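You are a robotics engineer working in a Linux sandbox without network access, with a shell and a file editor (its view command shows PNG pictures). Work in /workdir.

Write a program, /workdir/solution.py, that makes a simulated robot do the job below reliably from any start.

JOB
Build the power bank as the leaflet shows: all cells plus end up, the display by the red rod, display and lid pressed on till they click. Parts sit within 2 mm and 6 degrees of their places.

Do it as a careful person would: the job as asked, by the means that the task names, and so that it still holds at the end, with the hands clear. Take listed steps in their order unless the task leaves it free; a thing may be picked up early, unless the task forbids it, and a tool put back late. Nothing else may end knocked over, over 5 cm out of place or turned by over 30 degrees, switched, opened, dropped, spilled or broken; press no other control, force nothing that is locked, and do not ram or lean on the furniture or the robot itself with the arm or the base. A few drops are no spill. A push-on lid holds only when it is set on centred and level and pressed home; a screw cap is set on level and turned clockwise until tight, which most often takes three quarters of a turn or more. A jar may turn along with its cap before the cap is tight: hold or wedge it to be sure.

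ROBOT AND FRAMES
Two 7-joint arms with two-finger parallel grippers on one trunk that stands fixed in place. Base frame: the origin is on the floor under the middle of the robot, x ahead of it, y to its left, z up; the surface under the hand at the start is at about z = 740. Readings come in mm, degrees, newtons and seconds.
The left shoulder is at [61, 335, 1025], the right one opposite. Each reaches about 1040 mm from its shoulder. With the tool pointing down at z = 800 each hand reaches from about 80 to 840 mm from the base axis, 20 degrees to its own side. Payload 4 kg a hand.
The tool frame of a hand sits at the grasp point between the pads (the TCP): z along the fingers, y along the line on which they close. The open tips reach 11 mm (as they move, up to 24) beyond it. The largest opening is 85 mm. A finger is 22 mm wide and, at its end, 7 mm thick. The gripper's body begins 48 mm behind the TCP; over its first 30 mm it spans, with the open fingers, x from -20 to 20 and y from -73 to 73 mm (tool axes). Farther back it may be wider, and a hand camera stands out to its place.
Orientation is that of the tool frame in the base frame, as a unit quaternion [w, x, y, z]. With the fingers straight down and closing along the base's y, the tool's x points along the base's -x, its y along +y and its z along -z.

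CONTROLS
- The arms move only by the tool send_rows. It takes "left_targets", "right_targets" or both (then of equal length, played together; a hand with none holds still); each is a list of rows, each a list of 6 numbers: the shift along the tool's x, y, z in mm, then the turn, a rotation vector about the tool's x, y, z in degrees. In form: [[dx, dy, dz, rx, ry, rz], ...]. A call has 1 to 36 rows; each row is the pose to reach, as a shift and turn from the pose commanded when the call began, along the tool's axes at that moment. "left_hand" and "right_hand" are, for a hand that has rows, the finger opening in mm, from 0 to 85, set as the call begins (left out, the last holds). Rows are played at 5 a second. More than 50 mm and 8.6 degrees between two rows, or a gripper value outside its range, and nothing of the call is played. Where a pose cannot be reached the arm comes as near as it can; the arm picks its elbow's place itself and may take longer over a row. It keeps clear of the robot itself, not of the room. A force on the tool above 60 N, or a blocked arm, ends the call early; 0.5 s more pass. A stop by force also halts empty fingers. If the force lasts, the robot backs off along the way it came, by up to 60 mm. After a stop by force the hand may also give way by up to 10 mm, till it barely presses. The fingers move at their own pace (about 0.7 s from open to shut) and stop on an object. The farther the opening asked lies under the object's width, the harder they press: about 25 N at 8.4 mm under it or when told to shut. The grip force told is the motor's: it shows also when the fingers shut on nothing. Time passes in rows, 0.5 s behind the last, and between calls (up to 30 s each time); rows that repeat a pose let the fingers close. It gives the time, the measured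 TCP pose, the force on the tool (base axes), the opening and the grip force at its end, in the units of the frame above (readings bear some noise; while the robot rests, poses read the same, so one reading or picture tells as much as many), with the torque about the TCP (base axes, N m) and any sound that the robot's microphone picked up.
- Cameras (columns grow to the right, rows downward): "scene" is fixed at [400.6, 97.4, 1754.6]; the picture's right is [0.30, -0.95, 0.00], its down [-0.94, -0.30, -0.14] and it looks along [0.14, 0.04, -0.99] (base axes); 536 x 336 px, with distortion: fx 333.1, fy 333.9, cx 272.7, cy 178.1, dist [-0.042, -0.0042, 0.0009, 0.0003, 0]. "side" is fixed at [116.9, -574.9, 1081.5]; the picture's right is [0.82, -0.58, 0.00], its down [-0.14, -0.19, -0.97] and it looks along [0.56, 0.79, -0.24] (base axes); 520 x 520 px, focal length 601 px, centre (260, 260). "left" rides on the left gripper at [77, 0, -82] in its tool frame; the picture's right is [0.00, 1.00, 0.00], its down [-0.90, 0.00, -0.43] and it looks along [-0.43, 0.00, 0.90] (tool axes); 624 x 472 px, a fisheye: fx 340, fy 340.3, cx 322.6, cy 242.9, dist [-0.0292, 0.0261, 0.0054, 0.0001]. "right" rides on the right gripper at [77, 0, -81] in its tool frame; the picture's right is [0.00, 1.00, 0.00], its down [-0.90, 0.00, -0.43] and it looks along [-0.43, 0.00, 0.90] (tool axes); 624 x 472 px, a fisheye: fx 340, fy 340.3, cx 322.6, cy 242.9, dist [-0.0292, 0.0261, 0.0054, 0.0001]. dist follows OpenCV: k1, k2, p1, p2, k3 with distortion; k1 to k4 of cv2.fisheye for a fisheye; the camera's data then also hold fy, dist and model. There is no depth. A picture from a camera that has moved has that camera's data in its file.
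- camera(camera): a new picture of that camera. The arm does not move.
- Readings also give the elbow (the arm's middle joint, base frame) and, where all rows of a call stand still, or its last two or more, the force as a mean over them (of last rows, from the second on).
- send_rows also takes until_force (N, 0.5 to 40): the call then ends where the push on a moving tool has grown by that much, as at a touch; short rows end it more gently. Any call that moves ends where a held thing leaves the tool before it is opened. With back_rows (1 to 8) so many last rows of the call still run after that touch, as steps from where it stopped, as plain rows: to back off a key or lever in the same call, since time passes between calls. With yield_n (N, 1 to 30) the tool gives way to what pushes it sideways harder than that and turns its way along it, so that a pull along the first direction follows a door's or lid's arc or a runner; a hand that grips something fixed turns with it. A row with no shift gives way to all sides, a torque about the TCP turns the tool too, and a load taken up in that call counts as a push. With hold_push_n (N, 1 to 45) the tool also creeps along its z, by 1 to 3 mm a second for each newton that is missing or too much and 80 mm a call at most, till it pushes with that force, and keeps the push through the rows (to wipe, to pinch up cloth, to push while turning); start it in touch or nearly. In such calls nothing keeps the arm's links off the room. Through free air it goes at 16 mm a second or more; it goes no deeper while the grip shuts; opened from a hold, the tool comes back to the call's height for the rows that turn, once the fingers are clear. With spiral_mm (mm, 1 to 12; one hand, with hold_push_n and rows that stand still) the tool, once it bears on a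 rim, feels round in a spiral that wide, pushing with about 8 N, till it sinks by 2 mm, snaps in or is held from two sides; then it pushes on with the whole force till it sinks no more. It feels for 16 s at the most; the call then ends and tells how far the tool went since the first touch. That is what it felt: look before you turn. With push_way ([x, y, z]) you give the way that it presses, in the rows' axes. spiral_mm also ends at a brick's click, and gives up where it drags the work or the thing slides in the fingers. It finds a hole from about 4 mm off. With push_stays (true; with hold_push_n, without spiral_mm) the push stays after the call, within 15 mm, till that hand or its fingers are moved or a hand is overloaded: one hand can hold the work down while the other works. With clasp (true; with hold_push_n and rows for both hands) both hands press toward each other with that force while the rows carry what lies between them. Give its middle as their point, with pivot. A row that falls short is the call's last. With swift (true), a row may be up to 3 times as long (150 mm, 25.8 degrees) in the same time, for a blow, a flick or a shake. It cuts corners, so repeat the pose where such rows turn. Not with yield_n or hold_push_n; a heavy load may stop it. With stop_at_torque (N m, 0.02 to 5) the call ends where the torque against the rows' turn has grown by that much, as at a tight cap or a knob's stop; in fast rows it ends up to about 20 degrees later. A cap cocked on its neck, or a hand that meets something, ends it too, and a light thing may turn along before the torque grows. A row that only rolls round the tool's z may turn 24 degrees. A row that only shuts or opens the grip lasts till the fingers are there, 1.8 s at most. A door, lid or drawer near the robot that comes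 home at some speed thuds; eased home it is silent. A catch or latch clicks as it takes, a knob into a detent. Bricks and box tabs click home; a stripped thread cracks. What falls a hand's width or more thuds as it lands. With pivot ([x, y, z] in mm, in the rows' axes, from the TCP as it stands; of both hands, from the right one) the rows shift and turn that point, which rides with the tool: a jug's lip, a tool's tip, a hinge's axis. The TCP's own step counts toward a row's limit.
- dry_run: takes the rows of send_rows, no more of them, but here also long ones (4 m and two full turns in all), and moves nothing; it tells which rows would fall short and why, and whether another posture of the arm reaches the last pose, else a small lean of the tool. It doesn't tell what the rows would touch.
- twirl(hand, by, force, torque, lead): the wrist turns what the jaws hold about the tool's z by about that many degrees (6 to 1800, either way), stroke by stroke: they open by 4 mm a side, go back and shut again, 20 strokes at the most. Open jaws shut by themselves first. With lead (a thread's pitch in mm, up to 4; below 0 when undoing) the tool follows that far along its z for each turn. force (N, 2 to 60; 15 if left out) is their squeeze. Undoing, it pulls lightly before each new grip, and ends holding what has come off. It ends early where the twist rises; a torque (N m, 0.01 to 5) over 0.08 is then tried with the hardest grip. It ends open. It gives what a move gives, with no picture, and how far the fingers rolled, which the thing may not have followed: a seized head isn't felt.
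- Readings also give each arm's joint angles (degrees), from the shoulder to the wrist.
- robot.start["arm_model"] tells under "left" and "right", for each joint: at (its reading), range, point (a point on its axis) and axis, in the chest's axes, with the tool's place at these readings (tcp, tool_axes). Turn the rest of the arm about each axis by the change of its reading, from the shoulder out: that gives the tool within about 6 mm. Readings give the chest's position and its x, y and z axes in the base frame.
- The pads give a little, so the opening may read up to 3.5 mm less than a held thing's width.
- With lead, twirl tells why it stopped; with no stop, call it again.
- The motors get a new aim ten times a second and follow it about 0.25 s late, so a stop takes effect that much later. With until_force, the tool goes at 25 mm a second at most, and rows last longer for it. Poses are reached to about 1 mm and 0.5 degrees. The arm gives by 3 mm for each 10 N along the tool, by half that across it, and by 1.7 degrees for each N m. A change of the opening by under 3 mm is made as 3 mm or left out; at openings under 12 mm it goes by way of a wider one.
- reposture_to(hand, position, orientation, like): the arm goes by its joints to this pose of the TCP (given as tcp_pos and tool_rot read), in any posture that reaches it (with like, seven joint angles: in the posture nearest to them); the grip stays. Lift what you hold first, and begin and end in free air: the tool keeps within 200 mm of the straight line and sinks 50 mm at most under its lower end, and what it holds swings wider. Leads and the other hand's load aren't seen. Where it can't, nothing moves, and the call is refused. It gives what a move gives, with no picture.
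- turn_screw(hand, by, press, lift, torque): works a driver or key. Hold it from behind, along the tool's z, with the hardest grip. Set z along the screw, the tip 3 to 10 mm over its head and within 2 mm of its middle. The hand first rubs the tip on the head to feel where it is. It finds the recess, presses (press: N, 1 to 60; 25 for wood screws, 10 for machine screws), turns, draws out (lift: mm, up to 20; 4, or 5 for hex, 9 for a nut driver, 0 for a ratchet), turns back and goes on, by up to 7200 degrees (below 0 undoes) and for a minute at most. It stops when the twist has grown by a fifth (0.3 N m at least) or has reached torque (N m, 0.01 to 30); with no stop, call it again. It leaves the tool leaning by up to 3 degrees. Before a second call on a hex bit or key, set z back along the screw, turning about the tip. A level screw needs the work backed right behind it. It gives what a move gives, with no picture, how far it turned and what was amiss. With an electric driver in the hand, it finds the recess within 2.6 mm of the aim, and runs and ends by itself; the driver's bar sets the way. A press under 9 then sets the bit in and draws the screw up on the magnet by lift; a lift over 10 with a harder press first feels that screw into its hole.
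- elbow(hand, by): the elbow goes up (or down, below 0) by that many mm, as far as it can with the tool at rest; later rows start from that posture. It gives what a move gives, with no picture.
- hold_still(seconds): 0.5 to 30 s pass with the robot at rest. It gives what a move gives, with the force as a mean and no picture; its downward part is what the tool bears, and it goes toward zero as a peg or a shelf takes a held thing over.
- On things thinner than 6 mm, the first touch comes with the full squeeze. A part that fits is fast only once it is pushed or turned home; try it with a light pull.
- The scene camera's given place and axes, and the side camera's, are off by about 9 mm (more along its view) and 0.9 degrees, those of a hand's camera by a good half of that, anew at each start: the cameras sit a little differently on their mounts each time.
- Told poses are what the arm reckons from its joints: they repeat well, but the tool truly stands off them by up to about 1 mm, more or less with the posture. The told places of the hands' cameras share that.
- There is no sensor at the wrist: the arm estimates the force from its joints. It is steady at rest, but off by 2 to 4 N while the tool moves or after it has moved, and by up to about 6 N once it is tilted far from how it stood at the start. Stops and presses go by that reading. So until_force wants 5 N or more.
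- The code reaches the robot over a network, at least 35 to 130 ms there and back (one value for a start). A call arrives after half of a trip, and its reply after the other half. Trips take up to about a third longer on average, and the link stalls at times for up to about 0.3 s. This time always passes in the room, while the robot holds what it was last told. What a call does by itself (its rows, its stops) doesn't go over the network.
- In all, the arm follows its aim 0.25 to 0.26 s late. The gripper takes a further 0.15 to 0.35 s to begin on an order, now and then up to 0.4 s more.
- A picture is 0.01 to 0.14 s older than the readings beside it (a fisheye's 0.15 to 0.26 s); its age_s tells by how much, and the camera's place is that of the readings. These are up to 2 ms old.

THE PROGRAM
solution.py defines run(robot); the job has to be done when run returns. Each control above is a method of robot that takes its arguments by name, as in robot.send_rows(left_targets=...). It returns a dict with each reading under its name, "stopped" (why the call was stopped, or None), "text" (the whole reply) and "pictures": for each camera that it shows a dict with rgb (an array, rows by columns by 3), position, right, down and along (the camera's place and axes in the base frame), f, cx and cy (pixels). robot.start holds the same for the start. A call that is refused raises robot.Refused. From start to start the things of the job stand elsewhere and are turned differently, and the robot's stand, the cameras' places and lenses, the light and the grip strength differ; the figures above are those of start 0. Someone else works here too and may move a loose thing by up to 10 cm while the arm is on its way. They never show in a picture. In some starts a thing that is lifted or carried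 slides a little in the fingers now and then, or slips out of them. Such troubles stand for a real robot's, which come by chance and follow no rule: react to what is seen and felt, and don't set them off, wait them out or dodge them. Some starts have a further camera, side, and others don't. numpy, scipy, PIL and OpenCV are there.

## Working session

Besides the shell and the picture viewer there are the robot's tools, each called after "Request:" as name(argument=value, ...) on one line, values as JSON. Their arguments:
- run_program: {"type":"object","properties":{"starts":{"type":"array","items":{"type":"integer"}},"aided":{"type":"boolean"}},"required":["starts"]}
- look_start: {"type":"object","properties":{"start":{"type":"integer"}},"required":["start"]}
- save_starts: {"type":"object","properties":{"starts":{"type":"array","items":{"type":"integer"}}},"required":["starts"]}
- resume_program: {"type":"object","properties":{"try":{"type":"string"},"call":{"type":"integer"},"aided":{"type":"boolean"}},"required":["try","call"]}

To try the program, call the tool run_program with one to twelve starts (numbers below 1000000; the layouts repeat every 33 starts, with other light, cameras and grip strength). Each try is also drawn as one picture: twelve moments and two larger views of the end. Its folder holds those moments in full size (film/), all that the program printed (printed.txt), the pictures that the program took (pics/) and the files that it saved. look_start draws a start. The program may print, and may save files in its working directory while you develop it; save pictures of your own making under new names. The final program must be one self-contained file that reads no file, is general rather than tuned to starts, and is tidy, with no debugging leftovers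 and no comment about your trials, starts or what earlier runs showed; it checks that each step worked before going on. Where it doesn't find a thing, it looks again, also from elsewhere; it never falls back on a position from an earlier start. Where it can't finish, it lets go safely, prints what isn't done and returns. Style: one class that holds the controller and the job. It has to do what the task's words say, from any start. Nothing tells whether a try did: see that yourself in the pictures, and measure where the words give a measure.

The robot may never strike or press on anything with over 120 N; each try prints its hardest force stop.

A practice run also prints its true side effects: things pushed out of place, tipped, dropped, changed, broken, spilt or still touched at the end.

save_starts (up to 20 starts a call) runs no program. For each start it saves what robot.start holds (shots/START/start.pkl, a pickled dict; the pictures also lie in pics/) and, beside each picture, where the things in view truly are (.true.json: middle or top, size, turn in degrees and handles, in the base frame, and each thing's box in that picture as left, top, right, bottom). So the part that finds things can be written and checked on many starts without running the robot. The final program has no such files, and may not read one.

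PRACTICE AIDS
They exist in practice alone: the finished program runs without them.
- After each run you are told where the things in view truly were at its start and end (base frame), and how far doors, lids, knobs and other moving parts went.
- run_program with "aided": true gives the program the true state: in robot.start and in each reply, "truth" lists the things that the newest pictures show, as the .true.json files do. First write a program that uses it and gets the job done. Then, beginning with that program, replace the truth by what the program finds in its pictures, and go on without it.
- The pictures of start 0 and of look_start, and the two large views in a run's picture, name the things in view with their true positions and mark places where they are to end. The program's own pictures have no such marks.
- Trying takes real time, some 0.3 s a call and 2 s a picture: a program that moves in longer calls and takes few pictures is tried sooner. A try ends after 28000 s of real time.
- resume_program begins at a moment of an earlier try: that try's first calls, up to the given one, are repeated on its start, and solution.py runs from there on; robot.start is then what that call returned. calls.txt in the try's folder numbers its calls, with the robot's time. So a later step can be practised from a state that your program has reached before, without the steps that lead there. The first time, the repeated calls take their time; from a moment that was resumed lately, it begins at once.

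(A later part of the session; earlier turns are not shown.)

View /workdir/view/a.png

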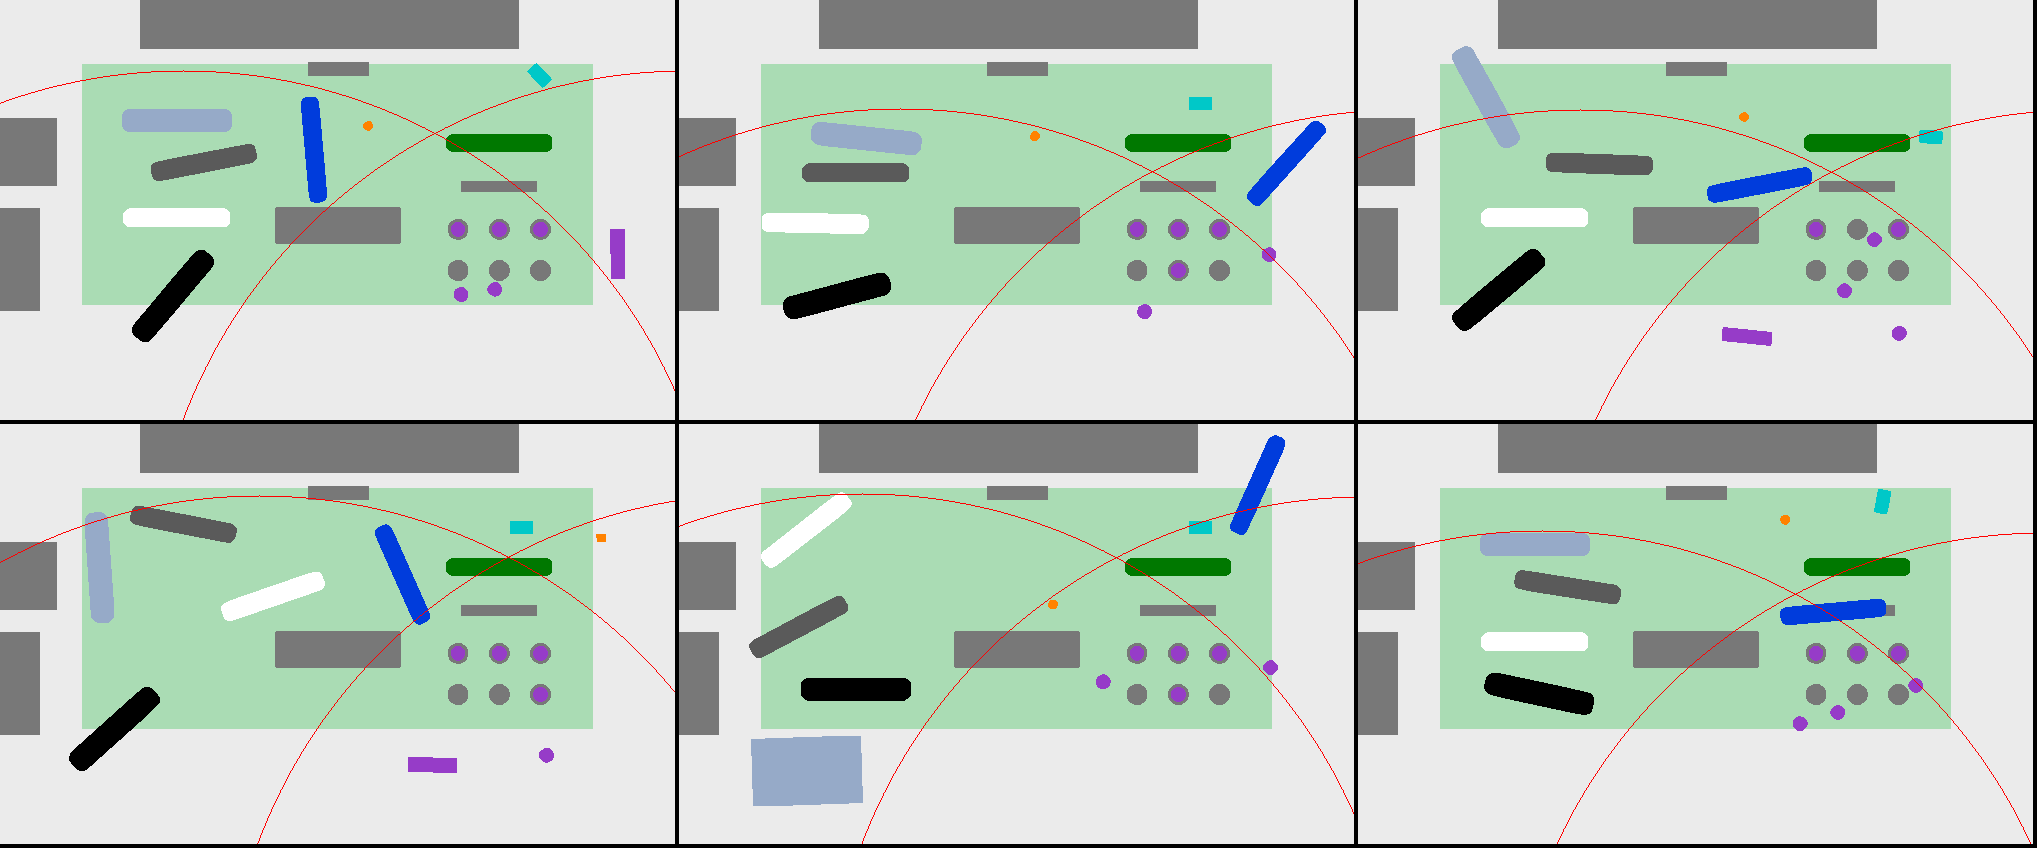

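```bash
cd /workdir; ls; wc -l src/*; cat src/p1_base.py
```

```text
pics
runs
shots
solution.py
src
start0
tools
view
    9 src/dev_base.py
   65 src/dev_log.py
   83 src/dev_m1.py
   11 src/dev_r.py
   18 src/dev_s.py
  274 src/p1_base.py
   68 src/p1b_search.py
  160 src/p2_parts.py
   77 src/p2b_find.py
   35 src/p2c_hold.py
  289 src/p3_ctl.py
   90 src/p4_job.py
  217 src/p5_exec.py
 1396 total
"""Builds the power bank of the leaflet, part by part, guided by the hand cameras.

Poses are 4 x 4 matrices in mm. A part's frame has its origin in the middle of its
underside, z up and +x toward the end that belongs at the red rod.
"""
import itertools
from types import SimpleNamespace

import cv2
import numpy as np
from numpy.linalg import inv, norm
from scipy.optimize import least_squares, linprog
from scipy.spatial.transform import Rotation


# ---------------------------------------------------------------- poses

def frame(xyz=(0, 0, 0), yaw=0.0, pitch=0.0, roll=0.0):
    pose = np.eye(4)
    pose[:3, :3] = Rotation.from_euler("ZYX", [yaw, pitch, roll], degrees=True).as_matrix()
    pose[:3, 3] = xyz
    return pose


def shift(x=0.0, y=0.0, z=0.0):
    pose = np.eye(4)
    pose[:3, 3] = x, y, z
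    return pose


def from_row(row):
    """Pose of a shift and a rotation vector in degrees."""
    pose = shift(*row[:3])
    pose[:3, :3] = cv2.Rodrigues(np.radians(np.asarray(row[3:], float)))[0]
    return pose


def to_row(pose):
    return np.r_[pose[:3, 3], Rotation.from_matrix(pose[:3, :3]).as_rotvec(degrees=True)]


def apply(pose, points):
    return np.asarray(points, float) @ pose[:3, :3].T + pose[:3, 3]


def heading(pose):
    """Direction of a frame's x axis seen from above, robust to any lean of that axis."""
    return np.degrees(np.arctan2(-pose[0, 1], pose[1, 1]))


def lean(pose):
    return np.degrees(np.arccos(np.clip(abs(pose[2, 2]), 0, 1)))


def wrap(angle):
    return (angle + 180) % 360 - 180


def pointing(xyz, yaw, tilt=0.0, roll=0.0):
    """Tool pose with the camera looking toward yaw and the fingers tilted that way."""
    return frame(xyz, yaw, -tilt, roll) @ np.diag([-1.0, 1.0, -1.0, 1.0])


# ---------------------------------------------------------------- the gripper

MOUNT = frame((77, 0, -81.5), pitch=-25.5) @ frame(yaw=90)
WRIST = 309.5
UPPER_ARM, FOREARM, REACH = 420.8, 314.3, 718
BENCH = 740


def tip_length(opening):
    """How far the finger tips stand beyond the TCP."""
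    return -33 + np.sqrt(57.5 ** 2 - (opening / 2 - 5.7) ** 2)


def hand_boxes(opening):
    """Boxes (low corner, high corner) round the camera, the body and both fingers, in the tool frame."""
    half, tip = opening / 2, tip_length(opening)
    knuckle = 63 + 0.25 * half
    boxes = [((45, -25, -115), (102, 25, -66)), ((-45, -45, -200), (45, 45, -78)),
             ((-20, -knuckle, -100), (20, knuckle, tip - 80)), ((-20, -40, -80), (20, 40, -48))]
    for width, outer, back, front in ((11, half + 7.5, 16, 0), (11, half + 14, 38, 16), (20, half + 33, 55, 38),
                                      (20, (half + 35 + knuckle) / 2, 68, 55), (20, knuckle - 4, 80, 68)):
        boxes.append(((-width, half, tip - back), (width, outer, tip - front)))
        boxes.append(((-width, -outer, tip - back), (width, -half, tip - front)))
    return np.array(boxes, float)


# ---------------------------------------------------------------- shapes

def slab(x, half_x, half_y, radius, low, high, edges=""):
    """A prism with rounded corners. Letters of edges: t top outline, b bottom outline,
    s upright silhouette, h rim of a hole, o hides what lies behind it."""
    return SimpleNamespace(x=x, half=np.array([half_x, half_y], float), radius=radius,
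                           low=low, high=high, edges=edges)


def disc(x, radius, low, high, edges=""):
    return slab(x, radius, radius, radius, low, high, edges)


def outline(prism, spacing=1.5):
    """Points and outward normals round a prism, seen from above."""
    straight = prism.half - prism.radius
    count = max(2, int(np.ceil(2 * prism.radius / spacing)))
    points, normals = [], []
    for quarter, signs in enumerate(((1, 1), (-1, 1), (-1, -1), (1, -1))):
        angles = np.pi / 2 * (quarter + (np.arange(count) + 0.5) / count)
        arc = np.c_[np.cos(angles), np.sin(angles)]
        along = quarter % 2
        steps = int(2 * straight[along] / spacing)
        normal = np.eye(2)[1 - along] * signs[1 - along]
        side = np.tile(normal * prism.half, (steps, 1))
        side[:, along] = straight[along] * (2 * (np.arange(steps) + 0.5) / max(steps, 1) - 1)
        points += [straight * signs + prism.radius * arc, side]
        normals += [arc, np.tile(normal, (steps, 1))]
    return np.vstack(points) + (prism.x, 0), np.vstack(normals)


def shape(*prisms):
    """Samples the level edges of the prisms once."""
    rows = []
    for index, prism in enumerate(prisms):
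        points, normals = outline(prism)
        for letter, z, up in (("t", prism.high, 1), ("h", prism.high, 1), ("b", prism.low, -1)):
            if letter in prism.edges:
                rows.append(np.c_[points, np.full(len(points), z), normals,
                                  np.tile([up, letter != "h", index], (len(points), 1))])
    rows = np.vstack(rows)
    return SimpleNamespace(prisms=prisms, points=rows[:, :3], normals=rows[:, 3:5],
                           up=rows[:, 5], solid=rows[:, 6] > 0, owner=rows[:, 7])


def box_of(prism):
    return np.array([(prism.x - prism.half[0], -prism.half[1], prism.low),
                     (prism.x + prism.half[0], prism.half[1], prism.high)])


def hidden(points, eye, boxes):
    """Which of the points the boxes hide from the eye."""
    way = eye - points
    way[np.abs(way) < 1e-9] = 1e-9
    first, second = ((np.reshape(boxes, (-1, 2, 3))[:, corner, None] - points) / way for corner in (0, 1))
    enter, leave = np.minimum(first, second).max(2), np.maximum(first, second).min(2)
    return ((enter < leave) & (leave > 0) & (enter < 1)).any(0)


def visible_edges(model, eye):
    """Points, tangents and prism numbers of the edges that an eye in the part's frame sees."""
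    facing = np.sum(model.normals * (eye[:2] - model.points[:, :2]), 1) > 0
    seen = (facing & model.solid) | (model.up * (eye[2] - model.points[:, 2]) > 0)
    points, owners = [model.points[seen]], [model.owner[seen]]
    tangents = [np.c_[-model.normals[seen, 1], model.normals[seen, 0], np.zeros(seen.sum())]]
    for index, prism in enumerate(model.prisms):
        if "s" not in prism.edges:
            continue
        heights = np.arange(prism.low + 0.75, prism.high, 1.5)
        for sx, sy, side in itertools.product((1, -1), repeat=3):
            centre = (prism.half - prism.radius) * (sx, sy) + (prism.x, 0)
            dx, dy = eye[:2] - centre
            ratio = prism.radius / max(np.hypot(dx, dy), 1e-6)
            angle = np.arctan2(dy, dx) + side * np.arccos(min(ratio, 1))
            normal = np.array([np.cos(angle), np.sin(angle)])
            if ratio < 1 and normal[0] * sx > 0 and normal[1] * sy > 0:
                points.append(np.c_[np.tile(centre + prism.radius * normal, (len(heights), 1)), heights])
                tangents.append(np.tile([0, 0, 1.0], (len(heights), 1)))
                owners.append(np.full(len(heights), index))
    points, tangents, owners = np.vstack(points), np.vstack(tangents), np.concatenate(owners)
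    seen = np.ones(len(points), bool)
    for index, prism in enumerate(model.prisms):
        if "o" in prism.edges:
            seen &= (owners == index) | ~hidden(points, eye, box_of(prism) + [[0.15], [-0.15]])
    return points[seen], tangents[seen], owners[seen]


# ---------------------------------------------------------------- edge fitting

def project(view, points):
    """Pixels of points in the camera's frame (a fisheye)."""
    fx, fy, cx, cy, k1, k2, k3, k4 = view.lens
    radius = np.hypot(points[..., 0], points[..., 1]) + 1e-9
    angle = np.arctan2(radius, points[..., 2])
    square = angle * angle
    scale = angle * (1 + square * (k1 + square * (k2 + square * (k3 + square * k4)))) / radius
    return np.stack([fx * points[..., 0] * scale + cx, fy * points[..., 1] * scale + cy], -1)


def in_sight(view, points, blockers=()):
    """Which base-frame points lie in the picture, clear of the hand and of (pose, box) blockers."""
    pixels = project(view, apply(inv(view.camera), points))
    rows, columns = view.image.shape[:2]
    seen = ((pixels > 6) & (pixels < (columns - 7, rows - 7))).all(1)
    for pose, boxes in ((view.tool, view.hand_boxes), *blockers):
        back = inv(pose)
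        seen[seen] = ~hidden(apply(back, points[seen]), apply(back, view.camera[:3, 3]), boxes)
    return seen


def nearest_edge(image, pixels, normals, reach):
    """Offset along each normal to the likeliest edge within reach, and that edge's contrast."""
    steps = np.arange(-reach - 1, reach + 1.01, 0.5)
    across = normals[:, ::-1] * (-1, 1)
    profile = 0
    for side in (-1, 0, 1):
        at = ((pixels + side * across)[:, None] + steps[:, None] * normals[:, None]).astype(np.float32)
        profile = profile + cv2.remap(image, at, None, cv2.INTER_CUBIC, borderMode=cv2.BORDER_REPLICATE) / 3
    slope, steps = norm(profile[:, 2:] - profile[:, :-2], axis=2), steps[2:-2]
    before, middle, after = slope[:, :-2], slope[:, 1:-1], slope[:, 2:]
    merit = ((middle >= before) & (middle > after)) * np.sqrt(middle) * np.exp(-(steps / reach) ** 2)
    best = np.arange(len(pixels)), merit.argmax(1)
    bend = np.minimum(before[best] - 2 * middle[best] + after[best], -1e-6)
    offsets = steps[best[1]] + 0.5 * np.clip(0.5 * (before[best] - after[best]) / bend, -0.5, 0.5)
    return offsets, np.where(merit[best] > 0, middle[best], 0)


def match(view, model, pose, reach, blockers):
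    """Pairs the model's visible edge points with edges in the picture."""
    to_camera = inv(view.camera) @ pose
    points, tangents, owners = visible_edges(model, inv(to_camera)[:3, 3])
    seen = in_sight(view, apply(pose, points), blockers)
    if seen.sum() < 4:
        return None
    points, tangents = points[seen], tangents[seen]
    pixels = project(view, apply(to_camera, points))
    along = project(view, apply(to_camera, points + 0.1 * tangents)) - pixels
    normals = along[:, ::-1] * (1, -1) / (norm(along, axis=1, keepdims=True) + 1e-12)
    offsets, contrast = nearest_edge(view.image, pixels, normals, reach)
    pull = np.stack([np.sum((project(view, apply(to_camera, points + 0.01 * axis)) - pixels) * normals, 1)
                     for axis in np.eye(3)], 1) / 0.01
    return SimpleNamespace(view=view, points=points, owners=owners[seen], pixels=pixels, normals=normals,
                           offsets=offsets, contrast=contrast, weights=np.clip(contrast / 25, 0, 1) ** 2,
                           jacobian=np.c_[pull, np.radians(np.cross(points, pull))])


def fit(views, model, guess, spread, reaches=(4, 3, 3, 2, 2), blockers=(), pivot=(0, 0, 0), start=None):
    """Draws a model onto the edges in the views, beginning at the guess or at a start near it.

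    spread tells how far the guess may be off at the pivot, as a row in the part's frame. The
    result has the pose and its score: the share of visible edge points that lie on an edge.
    """
    lever = np.eye(6)
    lever[:3, 3:] = np.radians(np.cross(pivot, np.eye(3)))
    stiffness = lever.T @ np.diag(1 / np.square(np.asarray(spread, float))) @ lever
    pose = guess if start is None else start
    for reach in reaches:
        matches = [m for m in (match(view, model, pose, reach, blockers) for view in views) if m]
        if not matches:
            return SimpleNamespace(pose=guess, score=0.0, matches=[])
        jacobian, offsets, weights, contrast = (
            np.concatenate([getattr(m, name) for m in matches])
            for name in ("jacobian", "offsets", "weights", "contrast"))
        strayed, step = to_row(inv(guess) @ pose), np.zeros(6)
        for scale in reach / np.array([2, 3, 5, 6]):
            trust = weights / (1 + ((offsets - jacobian @ step) / scale) ** 2) ** 2
            step = np.linalg.solve(jacobian.T @ (jacobian * trust[:, None]) + stiffness,
                                   jacobian.T @ (trust * offsets) - stiffness @ strayed)
        pose = pose @ from_row(step)
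    on_edge = np.exp(-((offsets - jacobian @ step) / 0.8) ** 2) * np.clip(contrast / 12, 0, 1)
    return SimpleNamespace(pose=pose, score=on_edge.mean(), matches=matches, guess=guess, spread=spread)


def improved(found, views, model, hops, blockers=()):
    """Hops a fit off look-alike edges for as long as that raises its score."""
    while found.score > 0.3:
        other = max((fit(views, model, found.guess, found.spread, (3, 2, 2), blockers,
                         start=found.pose @ shift(*(sign * np.array(hop))))
                     for hop in hops for sign in (1, -1)), key=lambda other: other.score)
        if other.score < found.score + 0.02:
            break
        found = other
    return found
```

```bash
cd /workdir; cat src/p1b_search.py src/p2_parts.py
```

```text
# ---------------------------------------------------------------- searching from above

def tint(colours):
    """Red and blue against green, as shares of the brightness."""
    return (colours[..., ::2] - colours[..., 1:2]) / (colours.sum(-1, keepdims=True) + 30)


def overhead(views, centre, half, step):
    """The views laid onto the level of centre and blended: edge directions and tint for each cell."""
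    xs, ys = (centre[k] + step * np.arange(-int(half[k] / step), int(half[k] / step) + 1) for k in (0, 1))
    grid = np.stack(np.broadcast_arrays(xs[None], ys[:, None], centre[2]), -1)
    total, weights = 0, 0
    for view in views:
        coarse = grid[::4, ::4]
        rays = view.camera[:3, 3] - coarse
        weight = np.clip(rays[..., 2] / norm(rays, axis=-1) - 0.55, 0, 1) ** 2
        weight *= in_sight(view, coarse.reshape(-1, 3)).reshape(weight.shape)
        if not weight.any():
            continue
        weight = cv2.resize(cv2.erode(weight, np.ones((3, 3))), grid.shape[1::-1])[..., None]
        pixels = project(view, apply(inv(view.camera), grid)).astype(np.float32)
        colours = cv2.remap(cv2.GaussianBlur(view.image, (0, 0), 0.45 * step), pixels, None, cv2.INTER_LINEAR)
        dx, dy = (cv2.Sobel(np.log(colours + 25), cv2.CV_32F, k, 1 - k) / 8 for k in (1, 0))
        direction = np.stack([dx * dx - dy * dy, 2 * dx * dy], -1).sum(2)
        direction /= (dx * dx + dy * dy).sum(2, keepdims=True) + 0.06 ** 2
        total, weights = total + weight * np.dstack([direction, tint(colours)]), weights + weight
    blend = np.zeros((len(ys), len(xs), 4)) + total / (weights + 1e-3)
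    return SimpleNamespace(grid=grid, step=step, maps=cv2.GaussianBlur(blend.astype(np.float32), (0, 0), 0.7))


def scan(plan, points, normals, yaws):
    """How well an outline fits the plan's edges at each cell, at its best yaw, and that yaw."""
    size = int(norm(points, axis=1).max() / plan.step) + 2
    padded = np.pad(plan.maps[..., :2], ((size, size), (size, size), (0, 0)))
    best, best_yaw = np.full(plan.grid.shape[:2], -1.0), np.zeros(plan.grid.shape[:2])
    for yaw in yaws:
        turn = frame(yaw=yaw)[:2, :2]
        cells = np.rint(points @ turn.T / plan.step).astype(int) + size
        angles = 2 * (np.arctan2(normals[:, 1], normals[:, 0]) + np.radians(yaw))
        kernel = np.zeros((2 * size + 1, 2 * size + 1, 2), np.float32)
        np.add.at(kernel, (cells[:, 1], cells[:, 0]), np.c_[np.cos(angles), np.sin(angles)] / len(points))
        score = cv2.matchTemplate(padded, kernel, cv2.TM_CCORR)
        best_yaw[score > best] = yaw
        best = np.maximum(best, score)
    return best, best_yaw


def peaks(plan, score, yaws, count, apart):
    """The best places of a scan that lie apart, as (score, pose)."""
    score, found = score.copy(), []
    for _ in range(count):
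        cell = np.unravel_index(score.argmax(), score.shape)
        found.append((score[cell], frame(plan.grid[cell], yaws[cell])))
        cv2.circle(score, (int(cell[1]), int(cell[0])), int(apart / plan.step), -1, -1)
    return found


def colour_at(views, points):
    """Median colour of base-frame points in the views that show them."""
    samples = [np.empty((0, 3))]
    for view in views:
        shown = points[in_sight(view, points)]
        columns, rows = np.rint(project(view, apply(inv(view.camera), shown))).astype(int).T
        samples.append(view.image[rows, columns])
    samples = np.vstack(samples)
    return np.median(samples, 0) if len(samples) else np.zeros(3)




# ---------------------------------------------------------------- the bench, in the jig's frame

TABLE, MAT, CEILING = -16.5, -10.5, 106
ROD = 65.5
PITCH = 20.8
BORES = PITCH * np.arange(-2.5, 3)

JIG_FRAME = [slab(0, 83, 24.6, 2.5, -10, 0, "t"), slab(0, 73.1, 14.6, 0.2, -5, 0, "h")]
RODS = [disc(x, 1.55, 4, 82, "s") for x in (-ROD, ROD)]
JIG = shape(*JIG_FRAME, *RODS)
RISERS = [(shift(y=110), slab(215, 50, 6.5, 0, MAT, -3.5)), (shift(y=52), slab(215, 50, 6.5, 0, MAT, -3.5))]
GROUND = [(shift(), slab(0, 2000, 2000, 0, -60, TABLE)), (shift(y=55), slab(0, 340, 160, 0, -60, MAT)), *RISERS]
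RINGS = [(shift(y=y), disc(x, 13.2, MAT, 0)) for x in (160, 215, 270) for y in (-5, -60)]
RING_BOXES = np.array([apply(pose, box_of(ring)) for pose, ring in RINGS])
FIXTURES = [
    (shift(), JIG_FRAME[0]), (shift(), slab(0, 71.5, 13.1, 8.5, 0, 4.2)),
    *[(shift(), disc(x, 2.5, 0, 85)) for x in (-ROD, ROD)],
    *RINGS,
    (shift(y=209), slab(0, 40, 9, 0, MAT, 23)),                                           # sign
    (frame((0, 236, TABLE), roll=-28) @ shift(y=10), slab(-12, 252, 10, 0, 0, 320)),        # leaflet
    (shift(y=98), slab(-525, 150, 45, 0, TABLE, 20)),                                    # charger
    (shift(y=-45), slab(-550, 152, 68, 0, TABLE, -11))]                                   # cables


def ground_height(points):
    heights = np.full(len(points), TABLE)
    for pose, prism in GROUND:
        heights[(np.abs(points[:, :2] - pose[:2, 3] - (prism.x, 0)) <= prism.half).all(1)] = prism.high
    return heights


def settled(spot, half):
    """The ways in which a flat foot of that half size can come to rest at a spot, as poses."""
    foot = np.array(list(itertools.product(np.linspace(-1, 1, 29), np.linspace(-1, 1, 9), [0]))) * (*half, 1)
    heights = ground_height(apply(frame(spot[:3, 3], heading(spot)), foot))
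    planes = {(height, 0, 0) for height in heights if np.mean(heights == height) > 0.4}
    if np.ptp(heights):
        planes |= {tuple(linprog((1, x, y), -np.c_[np.ones(len(foot)), foot[:, :2]], -heights,
                                 bounds=(None, None)).x.round(3))
                   for x, y in np.array([(0.08, 0), (-0.08, 0), (0, 0.3), (0, -0.3)]) * half}
    return [frame((*spot[:2, 3], z), heading(spot), -np.degrees(along), np.degrees(across))
            for z, along, across in planes]


def solids(obstacles):
    """Packs (pose, prism) pairs into arrays."""
    return SimpleNamespace(
        centres=np.array([apply(pose, box_of(prism).mean(0)) for pose, prism in obstacles]),
        axes=np.array([pose[:3, :3].T for pose, _ in obstacles]),
        cores=np.array([(*(prism.half - prism.radius), (prism.high - prism.low) / 2) for _, prism in obstacles]),
        radii=np.array([prism.radius for _, prism in obstacles]))


def clearance(pose, boxes, packed):
    """Least gap between boxes that ride with the pose and the solids, by separating axes."""
    own = np.broadcast_to(pose[:3, :3].T, packed.axes.shape)
    crossed = np.cross(packed.axes[:, :, None], own[:, None]).reshape(-1, 9, 3) + (0, 0, 1e-6)
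    axes = np.concatenate([packed.axes, own, crossed / norm(crossed, axis=2, keepdims=True)], 1)
    shares = np.abs(axes @ packed.axes.transpose(0, 2, 1))
    theirs = (shares * packed.cores[:, None]).sum(2) + packed.radii[:, None] * norm(shares[..., :2], axis=2)
    ours = np.abs(axes @ pose[:3, :3]) @ (boxes[:, 1] - boxes[:, 0]).T / 2
    apart = np.abs(axes @ apply(pose, boxes.mean(1)).T - axes @ packed.centres[..., None])
    return (apart - ours - theirs[..., None]).max(1).min()


GROUND_SOLIDS = solids(GROUND)


# ---------------------------------------------------------------- the parts

def rod_holes(z):
    return [disc(x, 2.1, 0, z, "h") for x in (-ROD, ROD)]


def resting(body, pitch=0, roll=0):
    """A way to lie: the part's pose over the middle of its foot, and the foot's half size."""
    turn = frame(pitch=pitch, roll=roll) @ shift(z=-body.high / 2)
    spans = np.abs(turn[:3, :3]) @ (*body.half, body.high / 2)
    foot = np.maximum(spans[:2] - (0.3, 0.95 if abs(pitch) == 90 else 0) * np.array(body.radius), 0.5)
    return SimpleNamespace(pose=shift(z=spans[2]) @ turn, foot=foot, upright=not (pitch or roll))


def grip_of(width, tip, span, length, offsets=(0,), x=0, turn=0, max_tilt=30):
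    """A way to take a part by two faces that are width apart and 2 * length long.

    tip is the usual height of the finger tips on the part and span the heights that they may have;
    x and turn place the grip, offsets move it along the faces; max_tilt is the most that the hand
    may lean while it fits the part, or None for a grip that only serves to move it.
    """
    return SimpleNamespace(width=width, tip=tip, span=span, length=length, offsets=offsets,
                           pose=frame((x, 0, 0), turn), max_tilt=max_tilt)


def kind_of(name, prisms, colour, grips, lying=(), directed=False):
    """A kind of part: colour is its tint, lying its other ways to lie; directed if its ends differ."""
    body = prisms[0]
    return SimpleNamespace(
        name=name, model=shape(*prisms), body=body, colour=np.array(colour), grips=grips, directed=directed,
        round=body.half[0] == body.radius, repeating=any(prism.x == BORES[0] for prism in prisms),
        solids=[body] + [prism for prism in prisms[1:] if "o" in prism.edges],
        rests=[resting(body, *angles) for angles in ((), *lying)])


NEUTRAL = (-0.02, -0.03)
ALONG = (0, -18, 18, -36, 36)
SPRING_BOARD = kind_of(
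    "spring board", [slab(0, 70, 11, 7.4, 0, 1.6, "t"), *rod_holes(1.6), *[disc(x, 6.4, 0, 1.6, "h") for x in BORES]],
    (-0.25, -0.21), [grip_of(22, -3.5, (-5.8, -2), 60, ALONG)])
GREY_HOLDER = kind_of(
    "grey holder", [slab(0, 70.5, 12, 7.6, 0, 18, "tbs"), *rod_holes(18), *[disc(x, 9.5, 0, 18, "h") for x in BORES]],
    NEUTRAL, [grip_of(24, 5, (2, 11), 60, ALONG)])
CELL = kind_of(
    "cell", [disc(0, 9.1, 0, 65), disc(0, 9.05, 1, 64, "tbs"), disc(0, 7.4, 0, 65, "h"), disc(0, 3.3, 0, 65, "h")],
    (0.12, 0.22), [grip_of(18.2, 42, (20, 55), 0), grip_of(18.2, 26, (20, 55), 0, (-3, 3), max_tilt=None)], [(90, 0)])
WHITE_HOLDER = kind_of(
    "white holder", [slab(0, 70.5, 12, 7.55, 0, 12, "tbs"), *rod_holes(12), *[disc(x, 4.5, 0, 12, "h") for x in BORES]],
    NEUTRAL, [grip_of(24, 2.5, (2, 7), 60, ALONG)])
CONTROL_BOARD = kind_of(
    "control board", [slab(0, 70, 11, 7.4, 0, 1.6, "t"), *rod_holes(1.6),
                      *[slab(x, 7.4, 3.7, 0.2, 1.6, 13.3, "to") for x in (-44, -22)],
                      slab(12, 4.5, 4.5, 0.2, 1.6, 5.2, "to"), slab(42, 13, 5.9, 0.2, 1.6, 5.1, "tbo")],
    (-0.11, 0.2), [grip_of(7.4, 3.8, (2.8, 8), 17, (0, -11, 11), x=-33)], directed=True)
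DISPLAY = kind_of(
    "display", [slab(0, 15, 8, 0.3, 0, 8, "bs"), slab(0, 14.25, 7.15, 0.2, 0, 8, "h"),
                slab(-1.2, 10.75, 4.65, 0.2, 0, 8, "h"), slab(10.4, 1, 1.85, 0.2, 0, 8, "h"),
                *[slab(x, 1.85, 2.65, 0.2, 0, 8, "h") for x in (-8.25, -3.65, 0.9, 5.5)]],
    (-0.04, 0), [grip_of(16, 2.2, (2, 4.5), 14, (0, -8, 8), max_tilt=15),
                 grip_of(30, 2, (2, 4.5), 6, (0, -5, 5), turn=90, max_tilt=None)], directed=True)
BUTTON = kind_of(
    "button", [disc(0, 6, 1.5, 10.5, "tso"), disc(0, 7.3, 0, 1.5, "b")],
    (0.26, -0.2), [grip_of(12, 2.8, (2, 6), 0, (0, -6, 6), max_tilt=15),
                   grip_of(12, -3.5, (-4, 7.5), 0, (-2.5, 2.5), max_tilt=None)], [(96, 0)])
SLEEVE = kind_of(
    "sleeve", [slab(0, 73, 14.6, 10, 0, 88, "tbs"), slab(0, 71.5, 13.1, 8.5, 0, 88, "h")],
    (-0.07, -0.06), [grip_of(29.2, 63, (40, 75), 60, ALONG)], [(0, 90)])
LID = kind_of(
    "lid", [slab(0, 73, 14.55, 10.2, 6.5, 9, "tbo"), *[slab(x, 8, 4.2, 0.2, 0, 9, "h") for x in (-44, -22)],
            disc(12, 6.8, 0, 9, "h"), slab(42, 15.8, 8.6, 0.2, 0, 9, "h")],
    NEUTRAL, [grip_of(29, 4.5, (2, 4.5), 60, ALONG[:3], max_tilt=0),
              grip_of(29, 2, (2, 5), 60, ALONG, max_tilt=None)], directed=True)


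def step_of(kind, x, z, entry, on=None, drop=0, press=None):
    """A step of the leaflet: the part's seat in the jig, the height at which it first meets the
    stack, the part that it is aligned with, how far it slides down by itself, where it is pressed."""
    return SimpleNamespace(kind=kind, pose=shift(x, 0, z), entry=entry, on=on, drop=drop, press=press)


STEPS = [
    step_of(SPRING_BOARD, 0, 4.2, 84, drop=5),
    step_of(GREY_HOLDER, 0, 5.9, 84),
    *[step_of(CELL, x, 8.8, 24, on=GREY_HOLDER) for x in BORES],
    step_of(WHITE_HOLDER, 0, 64, 84),
    step_of(CONTROL_BOARD, 0, 75.7, 84),
    step_of(DISPLAY, 42, 81.3, 85, on=CONTROL_BOARD, drop=0.7, press=0),
    step_of(BUTTON, 12, 80.7, 85, on=CONTROL_BOARD),
    step_of(SLEEVE, 0, 0, 86, on=CONTROL_BOARD),
    step_of(LID, 0, 82, 90, on=SLEEVE, drop=2, press=-7)]
```

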